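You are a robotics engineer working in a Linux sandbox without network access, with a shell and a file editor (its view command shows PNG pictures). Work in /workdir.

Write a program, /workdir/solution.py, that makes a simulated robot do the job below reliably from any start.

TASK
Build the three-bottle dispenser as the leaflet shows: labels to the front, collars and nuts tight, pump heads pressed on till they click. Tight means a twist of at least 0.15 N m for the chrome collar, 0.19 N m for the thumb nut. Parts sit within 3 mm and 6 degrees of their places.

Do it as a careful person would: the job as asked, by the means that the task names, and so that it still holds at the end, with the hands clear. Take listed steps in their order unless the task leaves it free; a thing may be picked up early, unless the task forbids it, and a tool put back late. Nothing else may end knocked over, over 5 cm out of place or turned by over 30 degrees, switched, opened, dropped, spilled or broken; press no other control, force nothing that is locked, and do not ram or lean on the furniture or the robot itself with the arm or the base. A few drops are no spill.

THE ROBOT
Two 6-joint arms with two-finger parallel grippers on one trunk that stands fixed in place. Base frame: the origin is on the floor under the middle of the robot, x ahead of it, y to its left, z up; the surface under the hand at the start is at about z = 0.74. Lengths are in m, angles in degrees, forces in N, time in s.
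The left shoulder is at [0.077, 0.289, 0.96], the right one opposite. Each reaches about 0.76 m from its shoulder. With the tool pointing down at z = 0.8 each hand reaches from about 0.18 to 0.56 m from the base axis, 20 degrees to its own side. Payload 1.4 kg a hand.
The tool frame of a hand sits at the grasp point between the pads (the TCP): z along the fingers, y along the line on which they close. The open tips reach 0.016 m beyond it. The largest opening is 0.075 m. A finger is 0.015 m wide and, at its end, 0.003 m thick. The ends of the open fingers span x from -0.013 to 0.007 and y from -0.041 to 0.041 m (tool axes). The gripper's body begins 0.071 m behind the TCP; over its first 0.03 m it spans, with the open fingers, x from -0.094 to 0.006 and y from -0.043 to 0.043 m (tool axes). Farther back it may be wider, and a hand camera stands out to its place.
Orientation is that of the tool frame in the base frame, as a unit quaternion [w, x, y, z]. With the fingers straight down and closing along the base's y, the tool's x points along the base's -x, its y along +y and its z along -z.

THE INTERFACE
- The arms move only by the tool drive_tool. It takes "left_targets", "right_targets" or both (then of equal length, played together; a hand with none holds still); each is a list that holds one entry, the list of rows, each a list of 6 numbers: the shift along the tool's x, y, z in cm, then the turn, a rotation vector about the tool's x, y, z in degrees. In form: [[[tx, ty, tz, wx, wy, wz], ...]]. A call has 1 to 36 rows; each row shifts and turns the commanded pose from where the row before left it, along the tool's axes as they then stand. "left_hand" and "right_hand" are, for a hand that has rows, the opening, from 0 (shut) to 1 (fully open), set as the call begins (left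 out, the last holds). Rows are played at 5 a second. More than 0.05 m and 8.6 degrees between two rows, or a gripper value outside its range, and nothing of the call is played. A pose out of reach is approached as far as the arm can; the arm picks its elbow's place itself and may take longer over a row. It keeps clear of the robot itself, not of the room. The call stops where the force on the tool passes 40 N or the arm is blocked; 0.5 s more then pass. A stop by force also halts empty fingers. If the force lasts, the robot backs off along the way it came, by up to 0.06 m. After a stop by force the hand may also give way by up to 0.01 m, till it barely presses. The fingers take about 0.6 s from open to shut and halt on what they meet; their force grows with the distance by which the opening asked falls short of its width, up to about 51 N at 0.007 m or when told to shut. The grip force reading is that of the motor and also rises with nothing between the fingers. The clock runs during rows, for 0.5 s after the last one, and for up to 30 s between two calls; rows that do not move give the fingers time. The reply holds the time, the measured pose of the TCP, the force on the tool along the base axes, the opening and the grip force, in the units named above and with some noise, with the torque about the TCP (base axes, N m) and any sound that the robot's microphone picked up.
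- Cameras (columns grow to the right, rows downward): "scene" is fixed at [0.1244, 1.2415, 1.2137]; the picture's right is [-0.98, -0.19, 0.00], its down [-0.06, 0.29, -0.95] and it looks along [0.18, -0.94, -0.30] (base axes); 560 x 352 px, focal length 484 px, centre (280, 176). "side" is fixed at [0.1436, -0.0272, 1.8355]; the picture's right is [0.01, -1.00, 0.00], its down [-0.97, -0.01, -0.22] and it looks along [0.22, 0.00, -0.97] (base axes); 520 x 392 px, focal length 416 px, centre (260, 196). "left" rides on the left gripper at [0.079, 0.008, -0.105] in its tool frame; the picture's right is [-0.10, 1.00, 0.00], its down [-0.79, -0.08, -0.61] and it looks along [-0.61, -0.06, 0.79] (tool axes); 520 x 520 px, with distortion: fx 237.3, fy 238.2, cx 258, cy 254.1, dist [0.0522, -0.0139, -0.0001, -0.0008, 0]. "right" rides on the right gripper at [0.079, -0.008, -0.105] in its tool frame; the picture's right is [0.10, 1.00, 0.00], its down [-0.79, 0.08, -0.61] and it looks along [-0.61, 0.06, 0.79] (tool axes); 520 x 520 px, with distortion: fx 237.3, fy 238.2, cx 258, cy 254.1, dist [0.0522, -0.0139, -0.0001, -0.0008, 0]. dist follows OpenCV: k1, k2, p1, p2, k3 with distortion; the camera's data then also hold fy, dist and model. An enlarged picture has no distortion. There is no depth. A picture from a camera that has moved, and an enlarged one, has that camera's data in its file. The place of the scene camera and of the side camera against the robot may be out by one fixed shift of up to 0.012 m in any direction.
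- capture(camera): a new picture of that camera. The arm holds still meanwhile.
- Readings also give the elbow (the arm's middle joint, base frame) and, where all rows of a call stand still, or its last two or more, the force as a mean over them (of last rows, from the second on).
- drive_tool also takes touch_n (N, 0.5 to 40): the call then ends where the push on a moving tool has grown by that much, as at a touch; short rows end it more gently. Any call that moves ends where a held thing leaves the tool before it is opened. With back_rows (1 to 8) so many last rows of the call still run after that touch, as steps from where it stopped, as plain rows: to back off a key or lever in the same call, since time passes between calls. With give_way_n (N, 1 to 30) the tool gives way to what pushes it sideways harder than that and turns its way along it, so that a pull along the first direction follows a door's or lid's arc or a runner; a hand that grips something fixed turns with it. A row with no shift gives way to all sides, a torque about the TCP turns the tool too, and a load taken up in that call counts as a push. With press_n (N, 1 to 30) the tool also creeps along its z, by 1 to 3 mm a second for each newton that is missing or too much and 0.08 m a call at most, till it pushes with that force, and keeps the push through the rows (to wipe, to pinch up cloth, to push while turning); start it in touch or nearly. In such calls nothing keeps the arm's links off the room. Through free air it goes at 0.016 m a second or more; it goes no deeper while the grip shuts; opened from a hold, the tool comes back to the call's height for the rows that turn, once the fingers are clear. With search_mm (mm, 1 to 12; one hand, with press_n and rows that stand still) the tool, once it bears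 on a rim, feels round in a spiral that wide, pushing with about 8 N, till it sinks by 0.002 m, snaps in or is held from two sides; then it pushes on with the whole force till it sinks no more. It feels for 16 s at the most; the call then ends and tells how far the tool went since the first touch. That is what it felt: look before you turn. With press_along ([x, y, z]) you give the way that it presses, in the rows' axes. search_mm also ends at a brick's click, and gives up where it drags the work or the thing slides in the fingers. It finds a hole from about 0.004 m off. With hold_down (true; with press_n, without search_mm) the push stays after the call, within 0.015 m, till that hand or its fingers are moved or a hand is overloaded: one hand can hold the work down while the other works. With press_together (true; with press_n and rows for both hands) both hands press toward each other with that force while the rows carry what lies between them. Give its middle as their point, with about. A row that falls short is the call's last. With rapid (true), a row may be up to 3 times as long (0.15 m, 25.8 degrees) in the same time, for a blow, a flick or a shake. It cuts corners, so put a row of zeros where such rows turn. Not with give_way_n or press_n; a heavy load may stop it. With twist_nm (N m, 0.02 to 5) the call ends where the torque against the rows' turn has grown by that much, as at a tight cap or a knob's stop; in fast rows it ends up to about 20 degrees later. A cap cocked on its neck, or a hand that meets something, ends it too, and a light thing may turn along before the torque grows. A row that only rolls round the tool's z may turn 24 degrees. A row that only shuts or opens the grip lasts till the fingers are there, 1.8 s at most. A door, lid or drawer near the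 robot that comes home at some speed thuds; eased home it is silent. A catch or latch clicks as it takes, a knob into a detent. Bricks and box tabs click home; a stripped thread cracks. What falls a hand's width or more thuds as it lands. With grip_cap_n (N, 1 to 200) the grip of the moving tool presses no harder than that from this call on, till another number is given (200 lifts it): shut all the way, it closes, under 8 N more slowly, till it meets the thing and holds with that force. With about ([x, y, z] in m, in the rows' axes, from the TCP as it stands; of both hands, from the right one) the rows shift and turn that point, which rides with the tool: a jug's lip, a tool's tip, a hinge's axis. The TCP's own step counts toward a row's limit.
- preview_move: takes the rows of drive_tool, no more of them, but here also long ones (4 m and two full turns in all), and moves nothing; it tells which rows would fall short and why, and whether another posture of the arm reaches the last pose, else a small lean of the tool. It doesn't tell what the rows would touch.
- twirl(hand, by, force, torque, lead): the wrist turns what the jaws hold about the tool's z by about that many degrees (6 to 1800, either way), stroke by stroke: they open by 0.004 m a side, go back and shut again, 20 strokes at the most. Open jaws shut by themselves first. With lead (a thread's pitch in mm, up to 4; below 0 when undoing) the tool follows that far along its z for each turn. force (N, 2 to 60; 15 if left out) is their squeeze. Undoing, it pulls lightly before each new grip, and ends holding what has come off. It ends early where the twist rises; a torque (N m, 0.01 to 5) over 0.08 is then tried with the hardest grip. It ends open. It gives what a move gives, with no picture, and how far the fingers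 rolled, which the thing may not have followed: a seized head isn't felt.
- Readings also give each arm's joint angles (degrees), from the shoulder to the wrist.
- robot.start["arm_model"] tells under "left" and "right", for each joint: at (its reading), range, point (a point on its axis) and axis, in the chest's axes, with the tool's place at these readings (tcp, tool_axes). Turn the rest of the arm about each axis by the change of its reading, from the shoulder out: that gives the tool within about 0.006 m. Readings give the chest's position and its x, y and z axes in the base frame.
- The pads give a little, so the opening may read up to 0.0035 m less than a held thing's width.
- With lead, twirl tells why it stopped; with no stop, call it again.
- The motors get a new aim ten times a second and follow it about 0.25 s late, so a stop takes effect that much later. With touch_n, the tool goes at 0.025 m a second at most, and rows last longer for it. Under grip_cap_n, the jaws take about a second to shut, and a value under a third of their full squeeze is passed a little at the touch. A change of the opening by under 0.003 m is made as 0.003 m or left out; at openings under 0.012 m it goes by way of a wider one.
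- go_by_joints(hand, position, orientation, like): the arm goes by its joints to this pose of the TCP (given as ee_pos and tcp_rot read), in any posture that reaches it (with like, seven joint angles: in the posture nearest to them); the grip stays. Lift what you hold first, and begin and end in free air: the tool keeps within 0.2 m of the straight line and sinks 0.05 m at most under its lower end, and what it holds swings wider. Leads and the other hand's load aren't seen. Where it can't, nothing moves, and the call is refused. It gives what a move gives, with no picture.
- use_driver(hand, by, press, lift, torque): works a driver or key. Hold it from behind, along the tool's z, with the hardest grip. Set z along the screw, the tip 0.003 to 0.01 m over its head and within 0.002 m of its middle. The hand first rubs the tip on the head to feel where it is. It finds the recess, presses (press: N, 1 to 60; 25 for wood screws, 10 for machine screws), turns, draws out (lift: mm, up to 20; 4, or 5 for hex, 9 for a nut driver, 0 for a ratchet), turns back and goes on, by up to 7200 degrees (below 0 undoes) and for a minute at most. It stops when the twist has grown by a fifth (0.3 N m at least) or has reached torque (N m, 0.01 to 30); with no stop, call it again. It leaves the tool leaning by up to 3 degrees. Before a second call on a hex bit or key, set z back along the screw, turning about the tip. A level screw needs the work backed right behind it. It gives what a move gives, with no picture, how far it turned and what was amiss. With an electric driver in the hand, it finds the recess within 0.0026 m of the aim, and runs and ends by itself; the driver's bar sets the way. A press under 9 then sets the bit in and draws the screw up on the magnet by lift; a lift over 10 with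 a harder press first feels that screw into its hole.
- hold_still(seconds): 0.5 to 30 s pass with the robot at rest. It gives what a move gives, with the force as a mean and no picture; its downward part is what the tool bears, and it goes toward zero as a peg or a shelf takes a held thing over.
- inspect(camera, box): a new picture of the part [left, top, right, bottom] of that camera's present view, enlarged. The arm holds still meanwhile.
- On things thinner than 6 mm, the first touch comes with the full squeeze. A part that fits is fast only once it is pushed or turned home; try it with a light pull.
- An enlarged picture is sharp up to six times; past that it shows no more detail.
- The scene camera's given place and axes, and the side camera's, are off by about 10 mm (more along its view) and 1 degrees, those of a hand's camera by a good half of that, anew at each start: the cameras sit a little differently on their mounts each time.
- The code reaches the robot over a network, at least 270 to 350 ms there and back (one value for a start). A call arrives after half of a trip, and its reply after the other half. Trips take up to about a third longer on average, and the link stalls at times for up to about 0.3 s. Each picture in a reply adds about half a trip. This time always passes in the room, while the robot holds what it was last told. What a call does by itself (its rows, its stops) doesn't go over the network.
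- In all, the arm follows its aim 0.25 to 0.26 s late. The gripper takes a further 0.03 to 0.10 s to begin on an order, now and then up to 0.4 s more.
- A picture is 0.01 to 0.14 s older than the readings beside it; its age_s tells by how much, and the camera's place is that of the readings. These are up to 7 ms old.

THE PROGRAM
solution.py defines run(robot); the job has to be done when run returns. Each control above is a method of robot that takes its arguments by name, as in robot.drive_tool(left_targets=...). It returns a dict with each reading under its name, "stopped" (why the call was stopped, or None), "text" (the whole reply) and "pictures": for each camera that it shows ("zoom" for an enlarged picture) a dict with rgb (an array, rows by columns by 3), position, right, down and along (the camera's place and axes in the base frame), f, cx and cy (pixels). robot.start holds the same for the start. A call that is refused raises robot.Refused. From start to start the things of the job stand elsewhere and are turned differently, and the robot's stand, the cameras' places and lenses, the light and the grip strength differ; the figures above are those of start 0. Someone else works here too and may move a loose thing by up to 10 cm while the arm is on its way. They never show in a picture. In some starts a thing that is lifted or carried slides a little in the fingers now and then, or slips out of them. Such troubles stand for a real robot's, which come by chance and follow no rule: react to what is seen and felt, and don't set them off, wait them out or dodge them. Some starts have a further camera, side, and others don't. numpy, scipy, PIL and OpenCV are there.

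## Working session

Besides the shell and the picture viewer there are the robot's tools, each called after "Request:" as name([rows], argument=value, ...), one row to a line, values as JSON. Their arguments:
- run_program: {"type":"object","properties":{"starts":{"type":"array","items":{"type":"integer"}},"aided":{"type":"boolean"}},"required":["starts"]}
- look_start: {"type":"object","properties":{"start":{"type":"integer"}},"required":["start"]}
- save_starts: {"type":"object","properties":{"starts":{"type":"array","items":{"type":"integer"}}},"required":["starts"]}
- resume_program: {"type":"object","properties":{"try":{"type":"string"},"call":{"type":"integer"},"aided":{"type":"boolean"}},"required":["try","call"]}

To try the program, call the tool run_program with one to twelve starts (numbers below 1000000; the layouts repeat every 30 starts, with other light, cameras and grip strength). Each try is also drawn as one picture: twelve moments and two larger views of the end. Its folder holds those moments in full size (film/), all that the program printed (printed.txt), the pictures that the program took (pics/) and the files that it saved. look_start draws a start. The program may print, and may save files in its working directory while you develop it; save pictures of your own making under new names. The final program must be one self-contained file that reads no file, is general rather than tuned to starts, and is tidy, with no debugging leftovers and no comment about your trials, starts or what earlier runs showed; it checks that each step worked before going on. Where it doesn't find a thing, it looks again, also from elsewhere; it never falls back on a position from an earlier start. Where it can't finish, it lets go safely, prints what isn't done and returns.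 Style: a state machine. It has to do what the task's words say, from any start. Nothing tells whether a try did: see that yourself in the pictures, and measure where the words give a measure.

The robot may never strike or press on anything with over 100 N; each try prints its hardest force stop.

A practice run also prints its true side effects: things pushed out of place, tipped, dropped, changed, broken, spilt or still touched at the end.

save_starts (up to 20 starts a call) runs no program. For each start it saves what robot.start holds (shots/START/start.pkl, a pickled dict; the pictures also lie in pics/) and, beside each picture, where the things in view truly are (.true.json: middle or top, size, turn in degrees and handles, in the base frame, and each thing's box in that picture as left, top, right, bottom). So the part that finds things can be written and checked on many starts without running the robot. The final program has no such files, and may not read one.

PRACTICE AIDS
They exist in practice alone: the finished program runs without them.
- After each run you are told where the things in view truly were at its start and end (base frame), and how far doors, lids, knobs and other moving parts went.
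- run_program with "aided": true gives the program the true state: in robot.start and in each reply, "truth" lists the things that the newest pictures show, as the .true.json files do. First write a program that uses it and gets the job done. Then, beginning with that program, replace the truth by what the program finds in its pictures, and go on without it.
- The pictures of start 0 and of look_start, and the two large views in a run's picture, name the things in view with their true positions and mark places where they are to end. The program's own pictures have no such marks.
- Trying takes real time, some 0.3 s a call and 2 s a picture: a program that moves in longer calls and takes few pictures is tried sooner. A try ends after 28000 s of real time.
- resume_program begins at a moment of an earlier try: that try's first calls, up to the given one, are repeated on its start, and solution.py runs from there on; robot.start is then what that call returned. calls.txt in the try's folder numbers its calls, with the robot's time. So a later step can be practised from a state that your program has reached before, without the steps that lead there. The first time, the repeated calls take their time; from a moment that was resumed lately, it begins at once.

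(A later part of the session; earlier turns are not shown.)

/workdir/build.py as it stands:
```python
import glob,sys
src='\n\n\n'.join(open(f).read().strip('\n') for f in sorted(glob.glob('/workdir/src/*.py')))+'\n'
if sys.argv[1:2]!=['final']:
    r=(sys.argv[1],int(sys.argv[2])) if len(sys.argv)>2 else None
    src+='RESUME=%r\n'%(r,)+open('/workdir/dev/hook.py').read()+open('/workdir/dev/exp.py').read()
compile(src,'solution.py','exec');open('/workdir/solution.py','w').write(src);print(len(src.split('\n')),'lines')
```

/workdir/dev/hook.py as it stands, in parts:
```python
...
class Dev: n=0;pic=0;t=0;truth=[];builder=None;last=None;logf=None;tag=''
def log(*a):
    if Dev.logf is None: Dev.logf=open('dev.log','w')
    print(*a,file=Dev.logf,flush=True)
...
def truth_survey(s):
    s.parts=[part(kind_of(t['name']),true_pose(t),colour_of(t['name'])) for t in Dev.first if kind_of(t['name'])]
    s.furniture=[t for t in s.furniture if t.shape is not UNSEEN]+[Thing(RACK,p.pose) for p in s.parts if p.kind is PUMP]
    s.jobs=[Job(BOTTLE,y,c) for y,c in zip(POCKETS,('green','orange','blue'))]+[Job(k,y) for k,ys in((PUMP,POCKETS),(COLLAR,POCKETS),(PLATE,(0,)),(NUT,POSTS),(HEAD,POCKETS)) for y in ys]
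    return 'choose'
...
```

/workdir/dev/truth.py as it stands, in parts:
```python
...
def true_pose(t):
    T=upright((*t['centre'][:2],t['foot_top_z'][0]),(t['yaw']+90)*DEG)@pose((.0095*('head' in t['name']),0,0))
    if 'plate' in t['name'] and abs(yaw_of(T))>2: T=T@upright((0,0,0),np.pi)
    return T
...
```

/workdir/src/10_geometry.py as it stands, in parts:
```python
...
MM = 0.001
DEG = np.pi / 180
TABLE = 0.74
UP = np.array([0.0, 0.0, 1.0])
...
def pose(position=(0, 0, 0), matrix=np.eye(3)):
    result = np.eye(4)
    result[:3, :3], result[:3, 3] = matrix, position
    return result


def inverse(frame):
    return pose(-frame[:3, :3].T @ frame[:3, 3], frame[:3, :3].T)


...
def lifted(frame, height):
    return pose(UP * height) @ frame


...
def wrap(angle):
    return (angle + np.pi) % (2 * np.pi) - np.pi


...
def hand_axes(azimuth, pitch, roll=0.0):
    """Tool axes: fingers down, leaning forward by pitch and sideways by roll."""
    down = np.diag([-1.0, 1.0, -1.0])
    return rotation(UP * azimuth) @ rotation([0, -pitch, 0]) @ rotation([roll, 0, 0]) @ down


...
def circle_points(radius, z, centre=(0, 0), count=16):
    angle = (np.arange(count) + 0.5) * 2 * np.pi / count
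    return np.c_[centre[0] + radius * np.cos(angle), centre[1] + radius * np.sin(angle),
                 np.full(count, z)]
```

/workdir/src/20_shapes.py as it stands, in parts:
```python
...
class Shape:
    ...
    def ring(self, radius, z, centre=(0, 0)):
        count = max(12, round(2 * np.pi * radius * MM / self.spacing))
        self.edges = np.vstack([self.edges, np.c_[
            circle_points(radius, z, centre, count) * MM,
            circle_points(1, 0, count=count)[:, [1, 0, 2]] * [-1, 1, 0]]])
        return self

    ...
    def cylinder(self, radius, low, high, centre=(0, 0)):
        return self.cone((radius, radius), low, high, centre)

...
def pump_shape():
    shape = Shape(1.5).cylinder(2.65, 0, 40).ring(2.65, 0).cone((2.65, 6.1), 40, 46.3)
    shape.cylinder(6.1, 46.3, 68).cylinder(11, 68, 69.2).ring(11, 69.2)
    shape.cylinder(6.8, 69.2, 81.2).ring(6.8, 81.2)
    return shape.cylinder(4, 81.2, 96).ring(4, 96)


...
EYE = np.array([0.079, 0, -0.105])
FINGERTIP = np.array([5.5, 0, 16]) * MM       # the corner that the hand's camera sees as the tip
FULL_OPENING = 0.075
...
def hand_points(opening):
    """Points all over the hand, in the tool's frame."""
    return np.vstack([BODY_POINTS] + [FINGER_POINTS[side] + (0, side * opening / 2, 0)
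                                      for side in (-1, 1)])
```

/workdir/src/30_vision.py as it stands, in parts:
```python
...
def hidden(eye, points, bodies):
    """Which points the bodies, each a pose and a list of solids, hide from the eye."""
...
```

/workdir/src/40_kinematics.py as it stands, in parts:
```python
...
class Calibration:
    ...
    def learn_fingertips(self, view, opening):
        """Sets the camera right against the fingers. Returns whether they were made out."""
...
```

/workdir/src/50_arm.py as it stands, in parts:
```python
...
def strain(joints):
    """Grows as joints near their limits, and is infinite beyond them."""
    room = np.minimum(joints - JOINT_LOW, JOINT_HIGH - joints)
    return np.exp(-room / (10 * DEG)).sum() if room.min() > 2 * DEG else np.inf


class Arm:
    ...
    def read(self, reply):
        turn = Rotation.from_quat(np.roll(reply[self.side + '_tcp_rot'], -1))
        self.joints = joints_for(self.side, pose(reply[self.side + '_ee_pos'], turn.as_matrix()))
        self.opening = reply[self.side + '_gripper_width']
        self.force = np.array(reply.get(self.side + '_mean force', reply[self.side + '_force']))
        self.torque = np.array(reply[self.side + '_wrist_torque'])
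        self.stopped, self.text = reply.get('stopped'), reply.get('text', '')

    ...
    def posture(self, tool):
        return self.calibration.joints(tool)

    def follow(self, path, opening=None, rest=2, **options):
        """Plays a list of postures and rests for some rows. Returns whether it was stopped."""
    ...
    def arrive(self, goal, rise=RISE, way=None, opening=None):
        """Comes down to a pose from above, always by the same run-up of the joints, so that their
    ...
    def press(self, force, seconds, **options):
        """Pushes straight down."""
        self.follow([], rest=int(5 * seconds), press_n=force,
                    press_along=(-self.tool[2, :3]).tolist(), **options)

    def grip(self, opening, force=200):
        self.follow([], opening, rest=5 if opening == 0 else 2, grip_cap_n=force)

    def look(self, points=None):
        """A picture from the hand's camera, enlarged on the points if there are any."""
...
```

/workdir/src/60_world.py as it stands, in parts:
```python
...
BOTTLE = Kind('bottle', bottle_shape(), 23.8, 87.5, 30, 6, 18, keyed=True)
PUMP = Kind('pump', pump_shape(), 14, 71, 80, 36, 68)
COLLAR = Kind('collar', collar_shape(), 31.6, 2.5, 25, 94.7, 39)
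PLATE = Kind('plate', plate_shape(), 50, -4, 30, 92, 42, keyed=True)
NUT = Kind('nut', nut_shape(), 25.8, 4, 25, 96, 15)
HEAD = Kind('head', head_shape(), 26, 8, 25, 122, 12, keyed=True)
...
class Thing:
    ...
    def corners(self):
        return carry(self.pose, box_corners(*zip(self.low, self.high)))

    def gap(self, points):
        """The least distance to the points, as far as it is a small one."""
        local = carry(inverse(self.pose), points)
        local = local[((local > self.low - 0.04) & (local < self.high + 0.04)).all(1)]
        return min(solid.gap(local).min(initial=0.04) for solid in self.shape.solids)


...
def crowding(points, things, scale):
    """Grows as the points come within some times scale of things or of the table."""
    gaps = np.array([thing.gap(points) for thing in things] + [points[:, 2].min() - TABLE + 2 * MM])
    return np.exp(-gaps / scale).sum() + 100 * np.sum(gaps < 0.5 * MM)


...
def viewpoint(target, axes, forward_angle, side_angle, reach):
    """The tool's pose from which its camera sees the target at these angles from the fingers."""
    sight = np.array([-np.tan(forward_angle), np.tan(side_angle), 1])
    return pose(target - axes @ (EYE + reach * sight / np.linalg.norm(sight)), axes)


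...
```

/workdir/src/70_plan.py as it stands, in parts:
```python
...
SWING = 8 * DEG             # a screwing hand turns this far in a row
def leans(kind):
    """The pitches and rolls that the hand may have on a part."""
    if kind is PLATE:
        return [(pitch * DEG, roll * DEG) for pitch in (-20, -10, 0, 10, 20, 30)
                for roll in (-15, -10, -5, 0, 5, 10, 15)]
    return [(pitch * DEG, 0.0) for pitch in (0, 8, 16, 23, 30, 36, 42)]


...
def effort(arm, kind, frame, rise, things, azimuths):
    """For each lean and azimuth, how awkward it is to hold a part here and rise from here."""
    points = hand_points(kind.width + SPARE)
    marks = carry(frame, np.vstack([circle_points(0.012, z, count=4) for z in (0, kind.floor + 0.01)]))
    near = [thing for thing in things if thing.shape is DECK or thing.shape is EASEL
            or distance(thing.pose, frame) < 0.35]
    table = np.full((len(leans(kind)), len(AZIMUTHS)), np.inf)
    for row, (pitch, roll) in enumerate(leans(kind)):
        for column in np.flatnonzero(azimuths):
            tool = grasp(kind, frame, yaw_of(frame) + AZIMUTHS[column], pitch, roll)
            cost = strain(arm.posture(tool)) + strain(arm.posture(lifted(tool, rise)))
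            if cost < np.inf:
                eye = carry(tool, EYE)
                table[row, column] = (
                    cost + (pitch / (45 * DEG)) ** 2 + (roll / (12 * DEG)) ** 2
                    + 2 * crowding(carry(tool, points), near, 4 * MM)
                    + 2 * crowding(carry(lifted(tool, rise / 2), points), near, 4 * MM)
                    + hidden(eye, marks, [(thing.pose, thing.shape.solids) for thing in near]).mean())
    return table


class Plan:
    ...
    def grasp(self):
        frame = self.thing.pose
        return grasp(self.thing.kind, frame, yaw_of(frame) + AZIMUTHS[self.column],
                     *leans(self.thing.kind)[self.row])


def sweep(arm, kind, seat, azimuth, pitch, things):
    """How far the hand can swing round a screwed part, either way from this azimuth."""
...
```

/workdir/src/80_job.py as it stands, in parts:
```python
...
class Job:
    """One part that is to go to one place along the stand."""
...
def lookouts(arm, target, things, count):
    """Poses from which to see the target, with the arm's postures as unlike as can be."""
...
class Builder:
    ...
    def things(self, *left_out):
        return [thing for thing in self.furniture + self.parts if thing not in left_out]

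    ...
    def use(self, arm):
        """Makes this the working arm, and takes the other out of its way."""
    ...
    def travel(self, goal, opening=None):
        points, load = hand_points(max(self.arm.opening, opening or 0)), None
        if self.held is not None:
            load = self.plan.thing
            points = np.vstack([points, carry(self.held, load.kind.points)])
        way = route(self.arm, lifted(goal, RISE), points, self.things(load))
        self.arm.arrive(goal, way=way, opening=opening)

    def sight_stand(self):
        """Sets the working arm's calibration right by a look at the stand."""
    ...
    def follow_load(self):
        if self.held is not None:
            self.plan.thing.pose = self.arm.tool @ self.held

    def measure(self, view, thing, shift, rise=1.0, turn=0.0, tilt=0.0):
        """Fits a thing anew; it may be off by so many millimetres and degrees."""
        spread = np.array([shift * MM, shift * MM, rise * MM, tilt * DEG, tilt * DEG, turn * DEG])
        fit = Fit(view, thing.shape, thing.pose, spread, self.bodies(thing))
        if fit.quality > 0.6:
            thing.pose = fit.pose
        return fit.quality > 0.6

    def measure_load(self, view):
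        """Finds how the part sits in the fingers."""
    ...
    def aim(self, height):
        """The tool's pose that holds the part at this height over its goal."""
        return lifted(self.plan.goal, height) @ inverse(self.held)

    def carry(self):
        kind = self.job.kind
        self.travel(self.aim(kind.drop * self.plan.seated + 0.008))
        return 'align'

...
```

View /workdir/pics/a.png

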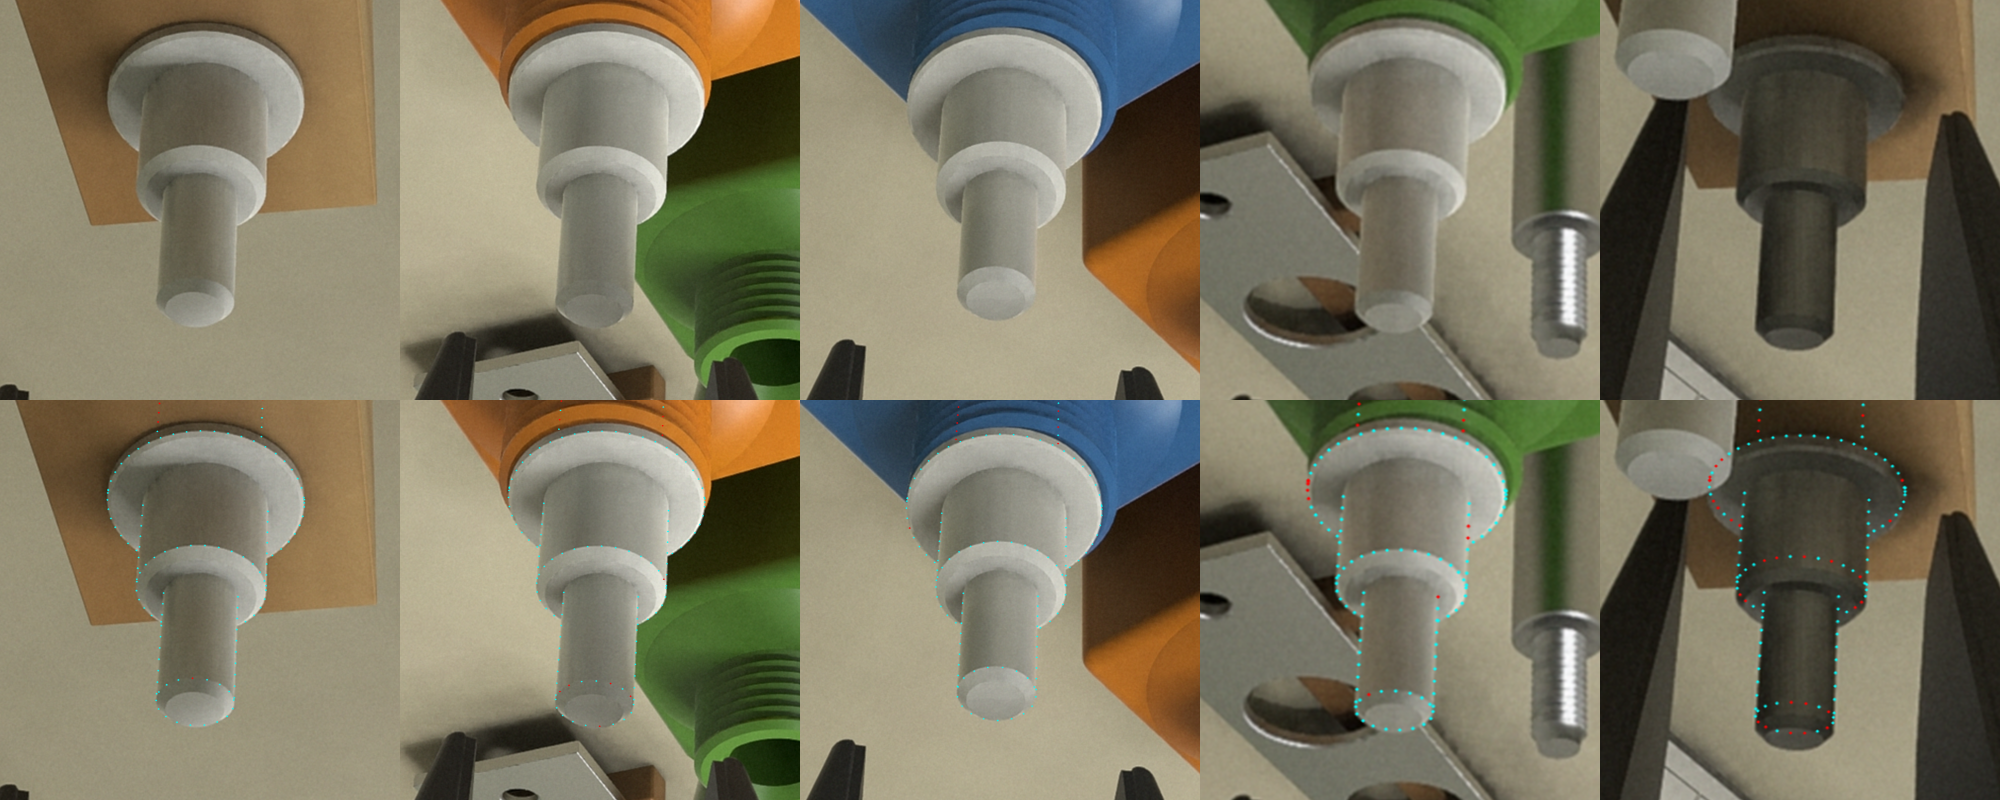

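```bash
cd /workdir && python3 - <<'E'
import re
def sub(f,a,b):
    s=open(f).read();assert a in s,(f,a);open(f,'w').write(s.replace(a,b))
sub('src/20_shapes.py','''.cylinder(11, 68, 69.2).ring(11, 69.2)
    shape.cylinder(6.8, 69.2, 81.2).ring(6.8, 81.2)
    return shape.cylinder(4, 81.2, 96).ring(4, 96)''','''.cylinder(11.1, 68, 69.2).ring(11.1, 69.2)
    shape.cylinder(7.05, 69.2, 81.7).ring(7.05, 81.7)
    return shape.cylinder(4.03, 82.7, 96.9).ring(4.03, 96.9)''')
sub('src/70_plan.py','''                eye = carry(tool, EYE)
''','''                unseen = hidden(carry(tool, EYE), marks, bodies).mean()
''')
sub('src/70_plan.py','''                    + hidden(eye, marks, [(thing.pose, thing.shape.solids) for thing in near]).mean())''','''                    + 8 * unseen ** 2)''')
sub('src/70_plan.py','''    table = np.full((len(leans''','''    bodies = [(thing.pose, thing.shape.solids) for thing in near]
    table = np.full((len(leans''')
sub('src/70_plan.py','circle_points(0.012, z, count=4) for z in (0, kind.floor + 0.01)','circle_points(0.016, kind.floor + z, count=6) for z in (0, 0.012)')
E
cat > dev/exp.py <<'E'
def near(b,name,T):
    c=[(np.linalg.norm(true_pose(t)[:2,3]-T[:2,3]),i) for i,t in enumerate(Dev.truth) if t['name'].endswith(name)]
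    if not c: return None
    t=Dev.truth[min(c)[1]];return [t['centre'][:2],t['foot_top_z'][0],t['yaw'],t['tilt']]
def x_calibrate(self):
    for arm in self.arms:
        self.use(arm)
        for tool in lookouts(arm, carry(self.stand.pose, UP * 0.03), self.things(), 7):
            self.travel(tool, FULL_OPENING);self.sight_stand()
    truth_survey(self)
    for arm in self.arms:
        self.use(arm);random=np.random.default_rng(0);opts=[]
        for _ in range(150):
            tg=carry(self.stand.pose,(random.uniform(-.12,.12),random.uniform(-.42,.42),0))
            tool=viewpoint(tg,hand_axes(random.uniform(-1.8,1.8),random.uniform(0,.3)),31*DEG,0,.33)
            eye=carry(tool,EYE);tips=carry(tool,FINGERTIP+[(0,s*.04,0) for s in(-1,1)]);sp=eye+(tips-eye)*((TABLE-eye[2])/(tips-eye)[:,2])[:,None]
            pts=np.linspace(tips,sp+UP*.002,14).reshape(-1,3)
            c=strain(arm.posture(tool))
            if c<1: opts.append((c+sum(np.exp(-t.gap(pts)/.015) for t in self.things())*5+crowding(carry(tool,hand_points(.075)),self.things(),.01)+50*(np.abs(carry(inverse(self.stand.pose),sp)[:,:2])>(.17,.47)).any(),tool))
        ok=0
        for c,tool in sorted(opts,key=lambda o:o[0])[:5]:
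            self.travel(tool,FULL_OPENING)
            ok+=arm.calibration.learn_fingertips(arm.look(carry(arm.tool, FINGERTIP + [(0, -0.05, 0), (0, 0.05, 0)])),arm.opening)
            if ok==2:break
    self.jobs=[Job(BOTTLE,-62,'blue'),Job(PUMP,-62),Job(COLLAR,-62),Job(PLATE,0),Job(NUT,-116),Job(HEAD,-62)]
    return 'choose'
Builder.calibrate=x_calibrate
_carry=Builder.carry
def x_carry(self):
    if self.job.kind is PLATE:
        self.travel(pose((-.04,0,0))@self.aim(PLATE.drop+.008));self.sight_stand();self.measure_load(self.arm.look(self.plan.thing.corners()))
        self.arm.arrive(self.aim(PLATE.drop+.004));self.follow_load();self.measure_load(self.arm.look(self.plan.thing.corners()))
        return 'insert'
    return _carry(self)
Builder.carry=x_carry
def x_insert(self):
    arm,thing,kind=self.arm,self.plan.thing,self.job.kind
    rest={COLLAR:6.3,NUT:7.3,HEAD:10}.get(kind,0)*MM*self.plan.seated;left=kind.drop*self.plan.seated+.004-rest
    for k in range(4):
        z=arm.tool[2,3];arm.press(4,2+left/.014);self.follow_load();self.measure_load(arm.look(thing.corners()))
        left=thing.pose[2,3]-self.plan.goal[2,3]-rest;log('  LEFT %.1f sank %.1f'%(left/MM,(z-arm.tool[2,3])/MM),near(self,kind.name,thing.pose))
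        if left<1.8*MM:break
        if z-arm.tool[2,3]<1*MM or k==2:
            arm.press(8,1,search_mm=4);log('  SEARCH',arm.text[-300:].replace('\n',' / ')if 0 else '')
    return {COLLAR:'fasten',NUT:'fasten',HEAD:'click'}.get(kind,'release') if self.plan.seated else 'release'
Builder.insert=x_insert
def x_fasten(self):
    arm, thing, kind = self.arm, self.plan.thing, self.job.kind
    pitch, seat = leans(kind)[self.plan.row][0], self.seat()
    middle = arm.azimuth
    first, last = sweep(arm, kind, seat, middle, pitch, self.things(thing))
    log('  sweep', np.array([first, middle, last]) / DEG)
    seat[2, 3], self.held = thing.pose[2, 3], None
    force=32
    def swing(end, sink=0.0, stride=SWING):
        start = middle + wrap(arm.azimuth - middle)
        angles = np.linspace(start, end, int(abs(end - start) / stride) + 2)
        return [arm.posture(lifted(grasp(kind, seat, each, pitch), -sink)) for each in angles]
    for stroke in range(int(({COLLAR:3.05,NUT:5.9}[kind]*2*np.pi)/(first-last))+5):
        a0=arm.azimuth
        stopped = arm.follow([arm.aim] * 4 + swing(last, 1.5 * MM), 0, rest=0, grip_cap_n=force, twist_nm=0.2)
        turned=((a0-arm.azimuth)/DEG+20)%360-20
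        arm.follow([arm.aim] * 2 + swing(first), kind.width + 0.012, rest=1)
        thing.pose = seat.copy()
        if self.measure(arm.look(thing.corners()), thing, 2, 2):
            seat[2, 3] = thing.pose[2, 3]
        log('  STROKE', stroke,'turned %.0f'%turned,stopped, near(self, kind.name, seat), near(self, 'stand', seat))
        if stopped and seat[2,3]<self.seat()[2,3]+1.5*MM: break
    self.x=(seat,middle,first,last,pitch)
    return 'strip'
Builder.fasten=x_fasten
def x_strip(self):
    arm, thing, kind = self.arm, self.plan.thing, self.job.kind
    seat,middle,first,last,pitch=self.x
    at=lambda a:arm.posture(grasp(kind,seat,a,pitch))
    a=middle+wrap(arm.azimuth-middle)-12*DEG;arm.follow([at(a+8*DEG),at(a+4*DEG),at(a)],rest=2);T0=arm.torque[2];arm.grip(0)
    for k in range(16 if kind is COLLAR else 22):
        a-=3*DEG
        if a<last:break
        arm.follow([at(a)],rest=2);txt=arm.text;T=arm.torque[2]
        if k%2: arm.look(thing.corners())
        log('  STEP %d lag %.1f T %.2f'%(3*k+3,wrap(arm.azimuth-a)/DEG,T-T0),near(self,kind.name,seat)[1:3] if k%2 else '',near(self,'bottle',seat)[2:] if k%2 and near(self,'bottle',seat) else '',near(self,'stand',seat)[2] if k%2 and near(self,'stand',seat) else '')
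        if 'crack' in txt or arm.stopped: break
    return 'release'
Builder.strip=x_strip
def x_click(self):
    for force in (8, 12, 16, 21, 27):
        self.arm.press(force, 2)
        self.measure_load(self.arm.look(self.plan.thing.corners()))
        log('  CLICK', force, near(self, 'head', self.seat()), near(self, 'pump', self.seat()))
    return 'release'
Builder.click=x_click
def experiment(b):
    return Dev.t>1100
E
python3 build.py
```

```text
1436 lines
```

Request:
run_program(starts=[0,1,3,4], aided=true)

```text
start 0: the program ran to its end; ended at 748 s after 302 calls; force stops 0; side effects: none; picture: runs/018_start0/film.png
truly, at the start (base frame, m): square shampoo bottle middle [0.364, 0.335, 0.789], turned -71.0 degrees; white pump middle [0.5, -0.202, 0.795], turned -90.0 degrees; square body wash bottle middle [0.382, 0.474, 0.789], turned 12.0 degrees; white pump middle [0.5, -0.25, 0.795], turned -90.0 degrees; square hand soap bottle middle [0.227, 0.171, 0.789], turned -53.0 degrees; white pump middle [0.5, -0.298, 0.795], turned -90.0 degrees; locking plate middle [0.48, 0.35, 0.754], turned -90.0 degrees; chrome collar middle [0.453, -0.095, 0.747], turned 56.0 degrees; pump head middle [0.246, -0.066, 0.75], turned -116.0 degrees; chrome collar middle [0.36, -0.182, 0.747], turned -69.0 degrees; pump head middle [0.286, -0.233, 0.75], turned -78.0 degrees; chrome collar middle [0.398, -0.338, 0.747], turned -56.0 degrees; pump head middle [0.299, -0.34, 0.75], turned -63.0 degrees; thumb nut middle [0.268, -0.144, 0.747], turned -102.0 degrees; thumb nut middle [0.223, -0.327, 0.747], turned -134.0 degrees; dispenser stand middle [0.37, 0.05, 0.795], turned -90.0 degrees
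truly, at the end (base frame, m): square shampoo bottle middle [0.364, 0.335, 0.789], turned -71.0 degrees; white pump middle [0.5, -0.202, 0.795], turned -90.0 degrees; square body wash bottle middle [0.382, 0.474, 0.789], turned 12.0 degrees; white pump middle [0.5, -0.25, 0.795], turned -90.0 degrees; square hand soap bottle middle [0.37, -0.012, 0.795], turned -91.0 degrees; white pump middle [0.371, -0.011, 0.825], turned -107.0 degrees; locking plate middle [0.37, 0.051, 0.834], turned -91.0 degrees; chrome collar middle [0.453, -0.095, 0.747], turned 56.0 degrees; pump head middle [0.246, -0.066, 0.75], turned -116.0 degrees; chrome collar middle [0.37, -0.012, 0.842], turned -56.0 degrees; pump head middle [0.286, -0.233, 0.75], turned -78.0 degrees; chrome collar middle [0.398, -0.338, 0.747], turned -56.0 degrees; pump head middle [0.361, -0.011, 0.874], turned -90.0 degrees; thumb nut middle [0.37, -0.066, 0.843], turned -153.0 degrees; thumb nut middle [0.223, -0.327, 0.747], turned -134.0 degrees; dispenser stand middle [0.37, 0.05, 0.795], turned -90.0 degrees
calls 302 time 747.2 real 1101

start 1: the program ran to its end; ended at 805 s after 314 calls; force stops 0; side effects: hk disp head1 is still touched; picture: runs/018_start1/film.png
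truly, at the start (base frame, m): square shampoo bottle middle [0.453, 0.365, 0.789], turned -99.0 degrees; white pump middle [0.65, -0.202, 0.795], turned -90.0 degrees; square body wash bottle middle [0.421, 0.477, 0.789], turned -130.0 degrees; white pump middle [0.65, -0.25, 0.795], turned -90.0 degrees; square hand soap bottle middle [0.446, 0.253, 0.789], turned -106.0 degrees; white pump middle [0.65, -0.298, 0.795], turned -90.0 degrees; locking plate middle [0.63, 0.35, 0.754], turned -90.0 degrees; chrome collar middle [0.535, -0.122, 0.747], turned -115.0 degrees; pump head middle [0.441, -0.083, 0.75], turned 147.0 degrees; chrome collar middle [0.549, -0.253, 0.747], turned -87.0 degrees; pump head middle [0.479, -0.202, 0.75], turned -95.0 degrees; chrome collar middle [0.491, -0.298, 0.747], turned -110.0 degrees; pump head middle [0.399, -0.359, 0.75], turned -102.0 degrees; thumb nut middle [0.372, -0.151, 0.747], turned 44.0 degrees; thumb nut middle [0.409, -0.299, 0.747], turned 165.0 degrees; dispenser stand middle [0.52, 0.05, 0.795], turned -90.0 degrees
truly, at the end (base frame, m): square shampoo bottle middle [0.453, 0.365, 0.789], turned -99.0 degrees; white pump middle [0.65, -0.202, 0.795], turned -90.0 degrees; square body wash bottle middle [0.421, 0.477, 0.789], turned -130.0 degrees; white pump middle [0.65, -0.25, 0.795], turned -90.0 degrees; square hand soap bottle middle [0.523, -0.012, 0.796], turned -90.0 degrees; white pump middle [0.526, -0.012, 0.826], turned 100.0 degrees; locking plate middle [0.586, 0.026, 0.742], turned -91.0 degrees; chrome collar middle [0.535, -0.122, 0.747], turned -115.0 degrees; pump head middle [0.441, -0.083, 0.75], turned 147.0 degrees; chrome collar middle [0.549, -0.253, 0.747], turned -87.0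 degrees; pump head middle [0.519, -0.014, 0.881], turned -92.0 degrees; chrome collar middle [0.507, -0.292, 0.747], turned -93.0 degrees; pump head middle [0.399, -0.359, 0.75], turned -102.0 degrees; thumb nut middle [0.372, -0.151, 0.747], turned 44.0 degrees; thumb nut middle [0.409, -0.299, 0.747], turned 165.0 degrees; dispenser stand middle [0.52, 0.05, 0.795], turned -90.0 degrees
Traceback (most recent call last):
  File "solution.py", line 1339, in run
    b.advance()
    ~~~~~~~~~^^
  File "solution.py", line 1023, in advance
    self.state = getattr(self, self.state)()
                 ~~~~~~~~~~~~~~~~~~~~~~~~~^^
  File "solution.py", line 1170, in align
    arm.arrive(self.aim(height))
    ~~~~~~~~~~^^^^^^^^^^^^^^^^^^
  File "solution.py", line 728, in arrive
    raise Trouble('the %s hand met something' % self.side)
<run_path>.Trouble: the right hand met something

calls 314 time 805.0 real 898

start 3: the program ran to its end; ended at 807 s after 318 calls; force stops 0; side effects: none; picture: runs/018_start3/film.png
truly, at the start (base frame, m): square shampoo bottle middle [0.306, 0.316, 0.789], turned -56.0 degrees; white pump middle [0.55, -0.252, 0.795], turned -90.0 degrees; square body wash bottle middle [0.326, 0.492, 0.789], turned 81.0 degrees; white pump middle [0.55, -0.3, 0.795], turned -90.0 degrees; square hand soap bottle middle [0.336, 0.111, 0.789], turned -121.0 degrees; white pump middle [0.55, -0.348, 0.795], turned -90.0 degrees; locking plate middle [0.53, 0.3, 0.754], turned -90.0 degrees; chrome collar middle [0.497, -0.172, 0.747], turned -88.0 degrees; pump head middle [0.288, -0.22, 0.75], turned -110.0 degrees; chrome collar middle [0.429, -0.194, 0.747], turned -99.0 degrees; pump head middle [0.389, -0.284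, 0.75], turned -90.0 degrees; chrome collar middle [0.378, -0.375, 0.747], turned -105.0 degrees; pump head middle [0.317, -0.302, 0.75], turned -48.0 degrees; thumb nut middle [0.298, -0.141, 0.747], turned -35.0 degrees; thumb nut middle [0.301, -0.383, 0.747], turned -41.0 degrees; dispenser stand middle [0.42, 0.0, 0.795], turned -90.0 degrees
truly, at the end (base frame, m): square shampoo bottle middle [0.306, 0.316, 0.789], turned -56.0 degrees; white pump middle [0.55, -0.252, 0.795], turned -90.0 degrees; square body wash bottle middle [0.326, 0.492, 0.789], turned 81.0 degrees; white pump middle [0.55, -0.3, 0.795], turned -90.0 degrees; square hand soap bottle middle [0.42, -0.061, 0.795], turned -90.0 degrees; white pump middle [0.42, -0.062, 0.825], turned -140.0 degrees; locking plate middle [0.421, -0.001, 0.834], turned -90.0 degrees; chrome collar middle [0.497, -0.172, 0.747], turned -88.0 degrees; pump head middle [0.288, -0.22, 0.75], turned -110.0 degrees; chrome collar middle [0.429, -0.194, 0.747], turned -99.0 degrees; pump head middle [0.411, -0.062, 0.874], turned -90.0 degrees; chrome collar middle [0.42, -0.061, 0.842], turned -93.0 degrees; pump head middle [0.317, -0.302, 0.75], turned -48.0 degrees; thumb nut middle [0.42, -0.116, 0.843], turned -178.0 degrees; thumb nut middle [0.301, -0.383, 0.747], turned -41.0 degrees; dispenser stand middle [0.42, 0.0, 0.795], turned -90.0 degrees
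calls 318 time 805.8 real 1291

start 4: the program ran to its end; ended at 813 s after 336 calls; force stops 0; side effects: none; picture: runs/018_start4/film.png
truly, at the start (base frame, m): square shampoo bottle middle [0.353, 0.445, 0.789], turned -76.0 degrees; white pump middle [0.55, -0.152, 0.795], turned -90.0 degrees; square body wash bottle middle [0.34, 0.528, 0.789], turned -41.0 degrees; white pump middle [0.55, -0.2, 0.795], turned -90.0 degrees; square hand soap bottle middle [0.337, 0.219, 0.789], turned -11.0 degrees; white pump middle [0.55, -0.248, 0.795], turned -90.0 degrees; locking plate middle [0.53, 0.4, 0.754], turned -90.0 degrees; chrome collar middle [0.512, -0.071, 0.747], turned 15.0 degrees; pump head middle [0.336, -0.054, 0.75], turned -133.0 degrees; chrome collar middle [0.446, -0.082, 0.747], turned -94.0 degrees; pump head middle [0.381, -0.143, 0.75], turned -95.0 degrees; chrome collar middle [0.448, -0.196, 0.747], turned -15.0 degrees; pump head middle [0.36, -0.25, 0.75], turned -96.0 degrees; thumb nut middle [0.258, -0.116, 0.747], turned -73.0 degrees; thumb nut middle [0.284, -0.244, 0.747], turned -81.0 degrees; dispenser stand middle [0.42, 0.1, 0.795], turned -90.0 degrees
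truly, at the end (base frame, m): square shampoo bottle middle [0.353, 0.445, 0.789], turned -76.0 degrees; white pump middle [0.55, -0.152, 0.795], turned -90.0 degrees; square body wash bottle middle [0.34, 0.528, 0.789], turned -41.0 degrees; white pump middle [0.55, -0.2, 0.795], turned -90.0 degrees; square hand soap bottle middle [0.42, 0.039, 0.795], turned -91.0 degrees; white pump middle [0.42, 0.039, 0.825], turned -109.0 degrees; locking plate middle [0.42, 0.099, 0.834], turned -91.0 degrees; chrome collar middle [0.512, -0.071, 0.747], turned 15.0 degrees; pump head middle [0.336, -0.054, 0.75], turned -133.0 degrees; chrome collar middle [0.446, -0.082, 0.747], turned -94.0 degrees; pump head middle [0.411, 0.039, 0.874], turned -91.0 degrees; chrome collar middle [0.42, 0.039, 0.842], turned -2.0 degrees; pump head middle [0.36, -0.25, 0.75], turned -96.0 degrees; thumb nut middle [0.418, -0.016, 0.843], turned -88.0 degrees; thumb nut middle [0.284, -0.244, 0.747], turned -81.0 degrees; dispenser stand middle [0.419, 0.1, 0.795], turned -91.0 degrees
calls 336 time 812.3 real 1264
```

```bash
cd /workdir; for s in 0 3; do echo "--- $s"; grep -E "STROKE|STEP|CLICK|LEFT|SEARCH|sound|sweep|tips|== approach" runs/018_start$s/dev.log | cut -c1-150; done
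```

```text
--- 0
  tips True [ -5.9 -13.8 140.5]
  tips True [ -5.9 -13.8 140.5]
  tips False [  0.6  -9.1 141.7]
  tips False [  0.6  -9.1 141.7]
  tips True [  0.8  -7.4 140.8]
  tips True [  0.8  -7.4 140.6]
== approach @44 125s real94 bottle -62 left pitch/roll [8. 0.] az-75 seat cost0.5
  LEFT 0.1 sank 20.4 [[0.369, -0.012], 0.746, -90.0, 1]
== approach @64 165s real139 pump -62 right pitch/roll [23.  0.] az60 seat cost2.4
  LEFT 5.1 sank 67.4 [[0.368, -0.012], 0.782, -105.0, 0]
  LEFT -0.6 sank 5.9 [[0.369, -0.011], 0.776, -105.0, 0]
== approach @86 217s real200 collar -62 right pitch/roll [8. 0.] az-30 seat cost2.1
  LEFT 3.7 sank 38.7 [[0.37, -0.012], 0.844, -30.0, 0]
  LEFT 0.2 sank 3.4 [[0.369, -0.012], 0.841, -30.0, 0]
  sweep [125.9  29.9 -66.1]
  STROKE 0 turned 94 False [[0.369, -0.012], 0.84, -126.0, 0] [[0.37, 0.05], 0.74, -90.0, 0]
  STROKE 1 turned 189 False [[0.37, -0.012], 0.839, 44.0, 0] [[0.37, 0.05], 0.74, -90.0, 0]
  STROKE 2 turned 189 False [[0.37, -0.012], 0.838, -145.0, 0] [[0.37, 0.05], 0.74, -90.0, 0]
  STROKE 3 turned 189 False [[0.37, -0.012], 0.837, 26.0, 0] [[0.37, 0.05], 0.74, -90.0, 0]
  STROKE 4 turned 189 False [[0.37, -0.012], 0.836, -164.0, 0] [[0.37, 0.05], 0.74, -90.0, 0]
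  STROKE 5 turned 189 False [[0.37, -0.012], 0.835, 8.0, 0] [[0.37, 0.05], 0.74, -90.0, 0]
  STROKE 6 turned 49 True [[0.37, -0.012], 0.835, -36.0, 0] [[0.37, 0.05], 0.74, -90.0, 0]
  STEP 3 lag 3.2 T 0.04   
  STEP 6 lag 4.5 T 0.28 [0.835, -40.0] [-92.0, 0] -90.0
  STEP 9 lag 5.1 T 0.38   
  STEP 12 lag 5.4 T 0.49 [0.835, -45.0] [-92.0, 0] -90.0
  STEP 15 lag 6.1 T 0.53   
  STEP 18 lag 6.4 T 0.59 [0.835, -50.0] [-92.0, 0] -90.0
  STEP 21 lag 7.2 T 0.72   
  STEP 24 lag 7.0 T 0.73 [0.835, -53.0] [-92.0, 0] -90.0
  STEP 27 lag 7.0 T 0.65   
  STEP 30 lag 6.5 T 0.61 [0.835, -55.0] [-92.0, 0] -90.0
  STEP 33 lag 6.4 T 0.52   
  STEP 36 lag 5.3 T 0.40 [0.835, -56.0] [-92.0, 0] -90.0
  STEP 39 lag 4.8 T 0.30   
  STEP 42 lag 5.6 T 0.47 [0.835, -56.0] [-92.0, 0] -90.0
  STEP 45 lag 6.9 T 0.63   
  STEP 48 lag 7.8 T 0.90 [0.835, -57.0] [-92.0, 0] -90.0
== approach @151 377s real439 plate 0 left pitch/roll [10.  0.] az-90 seat cost0.8
  LEFT 3.4 sank 43.6 [[0.369, 0.051], 0.834, -90.0, 1]
  LEFT 1.2 sank 2.2 [[0.369, 0.051], 0.832, -90.0, 1]
== approach @172 426s real511 nut -116 right pitch/roll [16.  0.] az105 seat cost2.1
  LEFT 0.5 sank 11.0 [[0.37, -0.066], 0.843, -125.0, 0]
  sweep [139.1  75.1 -20.9]
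  STROKE 0 turned 95 False [[0.37, -0.066], 0.843, 138.0, 0] [[0.37, 0.05], 0.74, -90.0, 0]
  STROKE 1 turned 157 False [[0.37, -0.066], 0.843, -21.0, 0] [[0.37, 0.05], 0.74, -90.0, 0]
  STROKE 2 turned 157 False [[0.37, -0.066], 0.842, -178.0, 0] [[0.37, 0.05], 0.74, -90.0, 0]
  STROKE 3 turned 157 False [[0.37, -0.066], 0.841, 23.0, 0] [[0.37, 0.05], 0.74, -90.0, 0]
  STROKE 4 turned 157 False [[0.37, -0.066], 0.841, -133.0, 0] [[0.37, 0.05], 0.74, -90.0, 0]
  STROKE 5 turned 157 False [[0.37, -0.066], 0.84, 68.0, 0] [[0.37, 0.05], 0.74, -90.0, 0]
  STROKE 6 turned 158 False [[0.37, -0.066], 0.84, -89.0, 0] [[0.37, 0.05], 0.74, -90.0, 0]
  STROKE 7 turned 158 False [[0.37, -0.066], 0.839, 112.0, 0] [[0.37, 0.05], 0.74, -90.0, 0]
  STROKE 8 turned 158 False [[0.37, -0.066], 0.839, -44.0, 0] [[0.37, 0.05], 0.74, -90.0, 0]
  STROKE 9 turned 157 False [[0.37, -0.066], 0.838, 157.0, 0] [[0.37, 0.05], 0.74, -90.0, 0]
  STROKE 10 turned 157 False [[0.37, -0.066], 0.838, 2.0, 0] [[0.37, 0.05], 0.74, -90.0, 0]
  STROKE 11 turned 157 False [[0.37, -0.066], 0.837, -157.0, 0] [[0.37, 0.05], 0.74, -90.0, 0]
  STROKE 12 turned 157 False [[0.37, -0.066], 0.837, 47.0, 0] [[0.37, 0.05], 0.74, -90.0, 0]
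  STROKE 13 turned 158 False [[0.37, -0.066], 0.836, -113.0, 0] [[0.37, 0.05], 0.74, -90.0, 0]
  STROKE 14 turned 26 True [[0.37, -0.066], 0.836, -134.0, 0] [[0.37, 0.05], 0.74, -90.0, 0]
  STEP 3 lag 6.6 T 0.31   
  STEP 6 lag 6.2 T 0.37 [0.836, -137.0] [-92.0, 0] -90.0
  STEP 9 lag 5.9 T 0.28   
  STEP 12 lag 5.8 T 0.22 [0.836, -137.0] [-92.0, 0] -90.0
  STEP 15 lag 5.5 T 0.16   
  STEP 18 lag 4.9 T 0.06 [0.836, -138.0] [-92.0, 0] -90.0
  STEP 21 lag 4.2 T -0.06   
  STEP 24 lag 5.2 T 0.06 [0.836, -137.0] [-92.0, 0] -90.0
  STEP 27 lag 6.0 T 0.27   
  STEP 30 lag 6.9 T 0.47 [0.836, -139.0] [-92.0, 0] -90.0
  STEP 33 lag 7.7 T 0.51   
  STEP 36 lag 7.7 T 0.60 [0.836, -143.0] [-92.0, 0] -90.0
  STEP 39 lag 8.2 T 0.67   
  STEP 42 lag 8.2 T 0.71 [0.836, -147.0] [-92.0, 0] -90.0
  STEP 45 lag 8.7 T 0.74   
  STEP 48 lag 8.4 T 0.78 [0.836, -150.0] [-92.0, 0] -90.0
  STEP 51 lag 8.7 T 0.71   
  STEP 54 lag 8.2 T 0.64 [0.836, -151.0] [-92.0, 0] -90.0
  STEP 57 lag 8.1 T 0.64   
  STEP 60 lag 7.6 T 0.55 [0.836, -152.0] [-92.0, 0] -90.0
  STEP 63 lag 7.4 T 0.54   
  STEP 66 lag 4.6 T -0.03 [0.836, -153.0] [-92.0, 0] -90.0
== approach @273 697s real994 head -62 right pitch/roll [16.  0.] az30 seat cost0.8
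  LEFT -0.6 sank 5.2 [[0.361, -0.012], 0.871, -90.0, 1]
  CLICK 8 [[0.361, -0.012], 0.869, -90.0, 1] [[0.371, -0.012], 0.776, -107.0, 0]
  CLICK 12 [[0.361, -0.012], 0.868, -90.0, 1] [[0.371, -0.012], 0.776, -107.0, 0]
  CLICK 16 [[0.361, -0.012], 0.865, -90.0, 1] [[0.371, -0.012], 0.776, -107.0, 0]
  CLICK 21 [[0.361, -0.011], 0.863, -90.0, 1] [[0.371, -0.012], 0.775, -107.0, 0]
  CLICK 27 [[0.362, -0.011], 0.863, -90.0, 1] [[0.371, -0.011], 0.775, -107.0, 0]
--- 3
  tips False [  4.8 -17.4 142.8]
  tips True [  5.1 -14.5 141.5]
  tips True [  5.1 -14.5 141.5]
  tips True [  1.5 -19.3 145. ]
  tips True [  1.4 -19.4 144.8]
== approach @42 121s real92 bottle -62 right pitch/roll [16.  0.] az75 seat cost0.5
  LEFT -0.6 sank 21.8 [[0.42, -0.061], 0.746, -90.0, 0]
== approach @64 161s real143 pump -62 right pitch/roll [23.  0.] az45 seat cost2.6
  LEFT 7.0 sank 64.2 [[0.42, -0.06], 0.784, -135.0, 0]
  LEFT -0.2 sank 7.6 [[0.421, -0.06], 0.776, -135.0, 0]
== approach @85 208s real196 collar -62 right pitch/roll [8. 0.] az0 seat cost2.0
  LEFT 4.4 sank 30.2 [[0.421, -0.061], 0.846, -60.0, 0]
  LEFT 0.0 sank 4.4 [[0.421, -0.061], 0.841, -60.0, 0]
  sweep [125.9  29.9 -66.1]
  STROKE 0 turned 95 False [[0.42, -0.061], 0.84, -155.0, 0] [[0.42, 0.0], 0.74, -90.0, 0]
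  STROKE 1 turned 190 False [[0.42, -0.062], 0.839, 14.0, 0] [[0.42, 0.0], 0.74, -90.0, 0]
  STROKE 2 turned 189 False [[0.42, -0.062], 0.838, -176.0, 0] [[0.42, 0.0], 0.74, -90.0, 0]
  STROKE 3 turned 189 False [[0.42, -0.062], 0.837, -6.0, 0] [[0.42, 0.0], 0.74, -90.0, 0]
  STROKE 4 turned 190 False [[0.42, -0.062], 0.836, 163.0, 0] [[0.42, 0.0], 0.74, -90.0, 0]
  STROKE 5 turned 190 False [[0.42, -0.062], 0.835, -27.0, 0] [[0.42, 0.0], 0.74, -90.0, 0]
  STROKE 6 turned 45 True [[0.42, -0.062], 0.835, -70.0, 0] [[0.42, 0.0], 0.74, -90.0, 0]
  STEP 3 lag 4.2 T 0.05   
  STEP 6 lag 5.2 T 0.28 [0.835, -74.0] [-92.0, 1] -90.0
  STEP 9 lag 6.4 T 0.49   
  STEP 12 lag 6.7 T 0.57 [0.835, -78.0] [-92.0, 1] -90.0
  STEP 15 lag 7.4 T 0.63   
  STEP 18 lag 7.7 T 0.67 [0.835, -83.0] [-92.0, 1] -90.0
  STEP 21 lag 8.4 T 0.77   
  STEP 24 lag 8.5 T 0.84 [0.835, -88.0] [-92.0, 1] -90.0
  STEP 27 lag 9.1 T 0.95   
  STEP 30 lag 8.9 T 0.87 [0.835, -92.0] [-92.0, 1] -90.0
  STEP 33 lag 8.3 T 0.77   
  STEP 36 lag 7.9 T 0.74 [0.835, -94.0] [-92.0, 1] -90.0
  STEP 39 lag 7.9 T 0.72   
  STEP 42 lag 7.6 T 0.65 [0.835, -95.0] [-92.0, 0] -90.0
  STEP 45 lag 7.4 T 0.58   
  STEP 48 lag 7.0 T 0.57 [0.835, -96.0] [-92.0, 0] -90.0
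== approach @153 376s real454 plate 0 left pitch/roll [10.  0.] az-90 seat cost0.9
  LEFT 17.8 sank 29.3 [[0.423, -0.002], 0.85, -90.0, 1]
  LEFT 17.8 sank 0.0 [[0.423, -0.002], 0.85, -90.0, 1]
  SEARCH 
  LEFT 9.2 sank 0.0 [[0.418, 0.001], 0.83, -90.0, 5]
  SEARCH 
  LEFT 0.0 sank 0.2 [[0.42, -0.001], 0.831, -90.0, 3]
== approach @180 462s real625 nut -116 right pitch/roll [8. 0.] az30 seat cost2.0
  LEFT 0.5 sank 11.0 [[0.42, -0.116], 0.843, -147.0, 0]
  sweep [ 65.6 -30.4 -86.4]
  STROKE 0 turned 54 False [[0.42, -0.116], 0.843, 160.0, 0] [[0.42, 0.0], 0.74, -90.0, 0]
  STROKE 1 turned 149 False [[0.42, -0.116], 0.843, 10.0, 0] [[0.42, 0.0], 0.74, -90.0, 0]
  STROKE 2 turned 149 False [[0.42, -0.116], 0.842, -141.0, 0] [[0.42, 0.0], 0.74, -90.0, 0]
  STROKE 3 turned 149 False [[0.42, -0.116], 0.842, 71.0, 0] [[0.42, 0.0], 0.74, -90.0, 0]
  STROKE 4 turned 149 False [[0.42, -0.116], 0.841, -80.0, 0] [[0.42, 0.0], 0.74, -90.0, 0]
  STROKE 5 turned 149 False [[0.42, -0.116], 0.841, 128.0, 0] [[0.42, 0.0], 0.74, -90.0, 0]
  STROKE 6 turned 149 False [[0.42, -0.116], 0.84, -19.0, 0] [[0.42, 0.0], 0.74, -90.0, 0]
  STROKE 7 turned 149 False [[0.42, -0.116], 0.84, -169.0, 0] [[0.42, 0.0], 0.74, -90.0, 0]
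  STROKE 8 turned 150 False [[0.42, -0.116], 0.839, 38.0, 0] [[0.42, 0.0], 0.74, -90.0, 0]
  STROKE 9 turned 149 False [[0.42, -0.116], 0.839, -109.0, 0] [[0.42, 0.0], 0.74, -90.0, 0]
  STROKE 10 turned 149 False [[0.42, -0.116], 0.838, 101.0, 0] [[0.42, 0.0], 0.74, -90.0, 0]
  STROKE 11 turned 150 False [[0.42, -0.116], 0.838, -51.0, 0] [[0.42, 0.0], 0.74, -90.0, 0]
  STROKE 12 turned 149 False [[0.42, -0.116], 0.837, 161.0, 0] [[0.42, 0.0], 0.74, -90.0, 0]
  STROKE 13 turned 149 False [[0.42, -0.116], 0.837, 12.0, 0] [[0.42, 0.0], 0.74, -90.0, 0]
  STROKE 14 turned 149 False [[0.42, -0.116], 0.836, -140.0, 0] [[0.42, 0.0], 0.74, -90.0, 0]
  STROKE 15 turned 19 True [[0.42, -0.116], 0.836, -156.0, 0] [[0.42, 0.0], 0.74, -90.0, 0]
  STEP 3 lag 4.1 T 0.14   
  STEP 6 lag 3.6 T 0.04 [0.836, -156.0] [-90.0, 0] -90.0
  STEP 9 lag 3.2 T 0.00   
  STEP 12 lag 4.1 T 0.11 [0.836, -156.0] [-90.0, 0] -90.0
  STEP 15 lag 5.2 T 0.26   
  STEP 18 lag 5.5 T 0.36 [0.836, -158.0] [-90.0, 0] -90.0
  STEP 21 lag 6.1 T 0.43   
  STEP 24 lag 6.5 T 0.48 [0.836, -163.0] [-90.0, 0] -90.0
  STEP 27 lag 6.9 T 0.57   
  STEP 30 lag 7.0 T 0.63 [0.836, -167.0] [-90.0, 0] -90.0
  STEP 33 lag 7.7 T 0.68   
  STEP 36 lag 8.0 T 0.79 [0.836, -171.0] [-90.0, 0] -90.0
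  STEP 39 lag 8.4 T 0.81   
  STEP 42 lag 8.4 T 0.86 [0.836, -174.0] [-90.0, 0] -90.0
  STEP 45 lag 7.8 T 0.76   
  STEP 48 lag 7.3 T 0.70 [0.836, -176.0] [-90.0, 0] -90.0
  STEP 51 lag 7.0 T 0.63   
  STEP 54 lag 6.8 T 0.55 [0.836, -177.0] [-90.0, 0] -90.0
  STEP 57 lag 6.1 T 0.50   
  STEP 60 lag 6.0 T 0.44 [0.836, -177.0] [-90.0, 0] -90.0
  STEP 63 lag 5.3 T 0.41   
  STEP 66 lag 5.0 T 0.26 [0.836, -178.0] [-90.0, 0] -90.0
== approach @286 749s real1166 head -62 right pitch/roll [8. 0.] az30 seat cost0.7
  LEFT -1.1 sank 6.4 [[0.411, -0.062], 0.871, -90.0, 0]
  CLICK 8 [[0.411, -0.062], 0.869, -90.0, 0] [[0.42, -0.062], 0.776, -140.0, 0]
  CLICK 12 [[0.411, -0.062], 0.868, -90.0, 0] [[0.42, -0.062], 0.776, -140.0, 0]
  CLICK 16 [[0.411, -0.062], 0.867, -90.0, 0] [[0.42, -0.062], 0.776, -140.0, 0]
  CLICK 21 [[0.411, -0.062], 0.863, -90.0, 1] [[0.42, -0.062], 0.775, -140.0, 0]
  CLICK 27 [[0.411, -0.062], 0.863, -90.0, 1] [[0.42, -0.062], 0.775, -140.0, 0]
```

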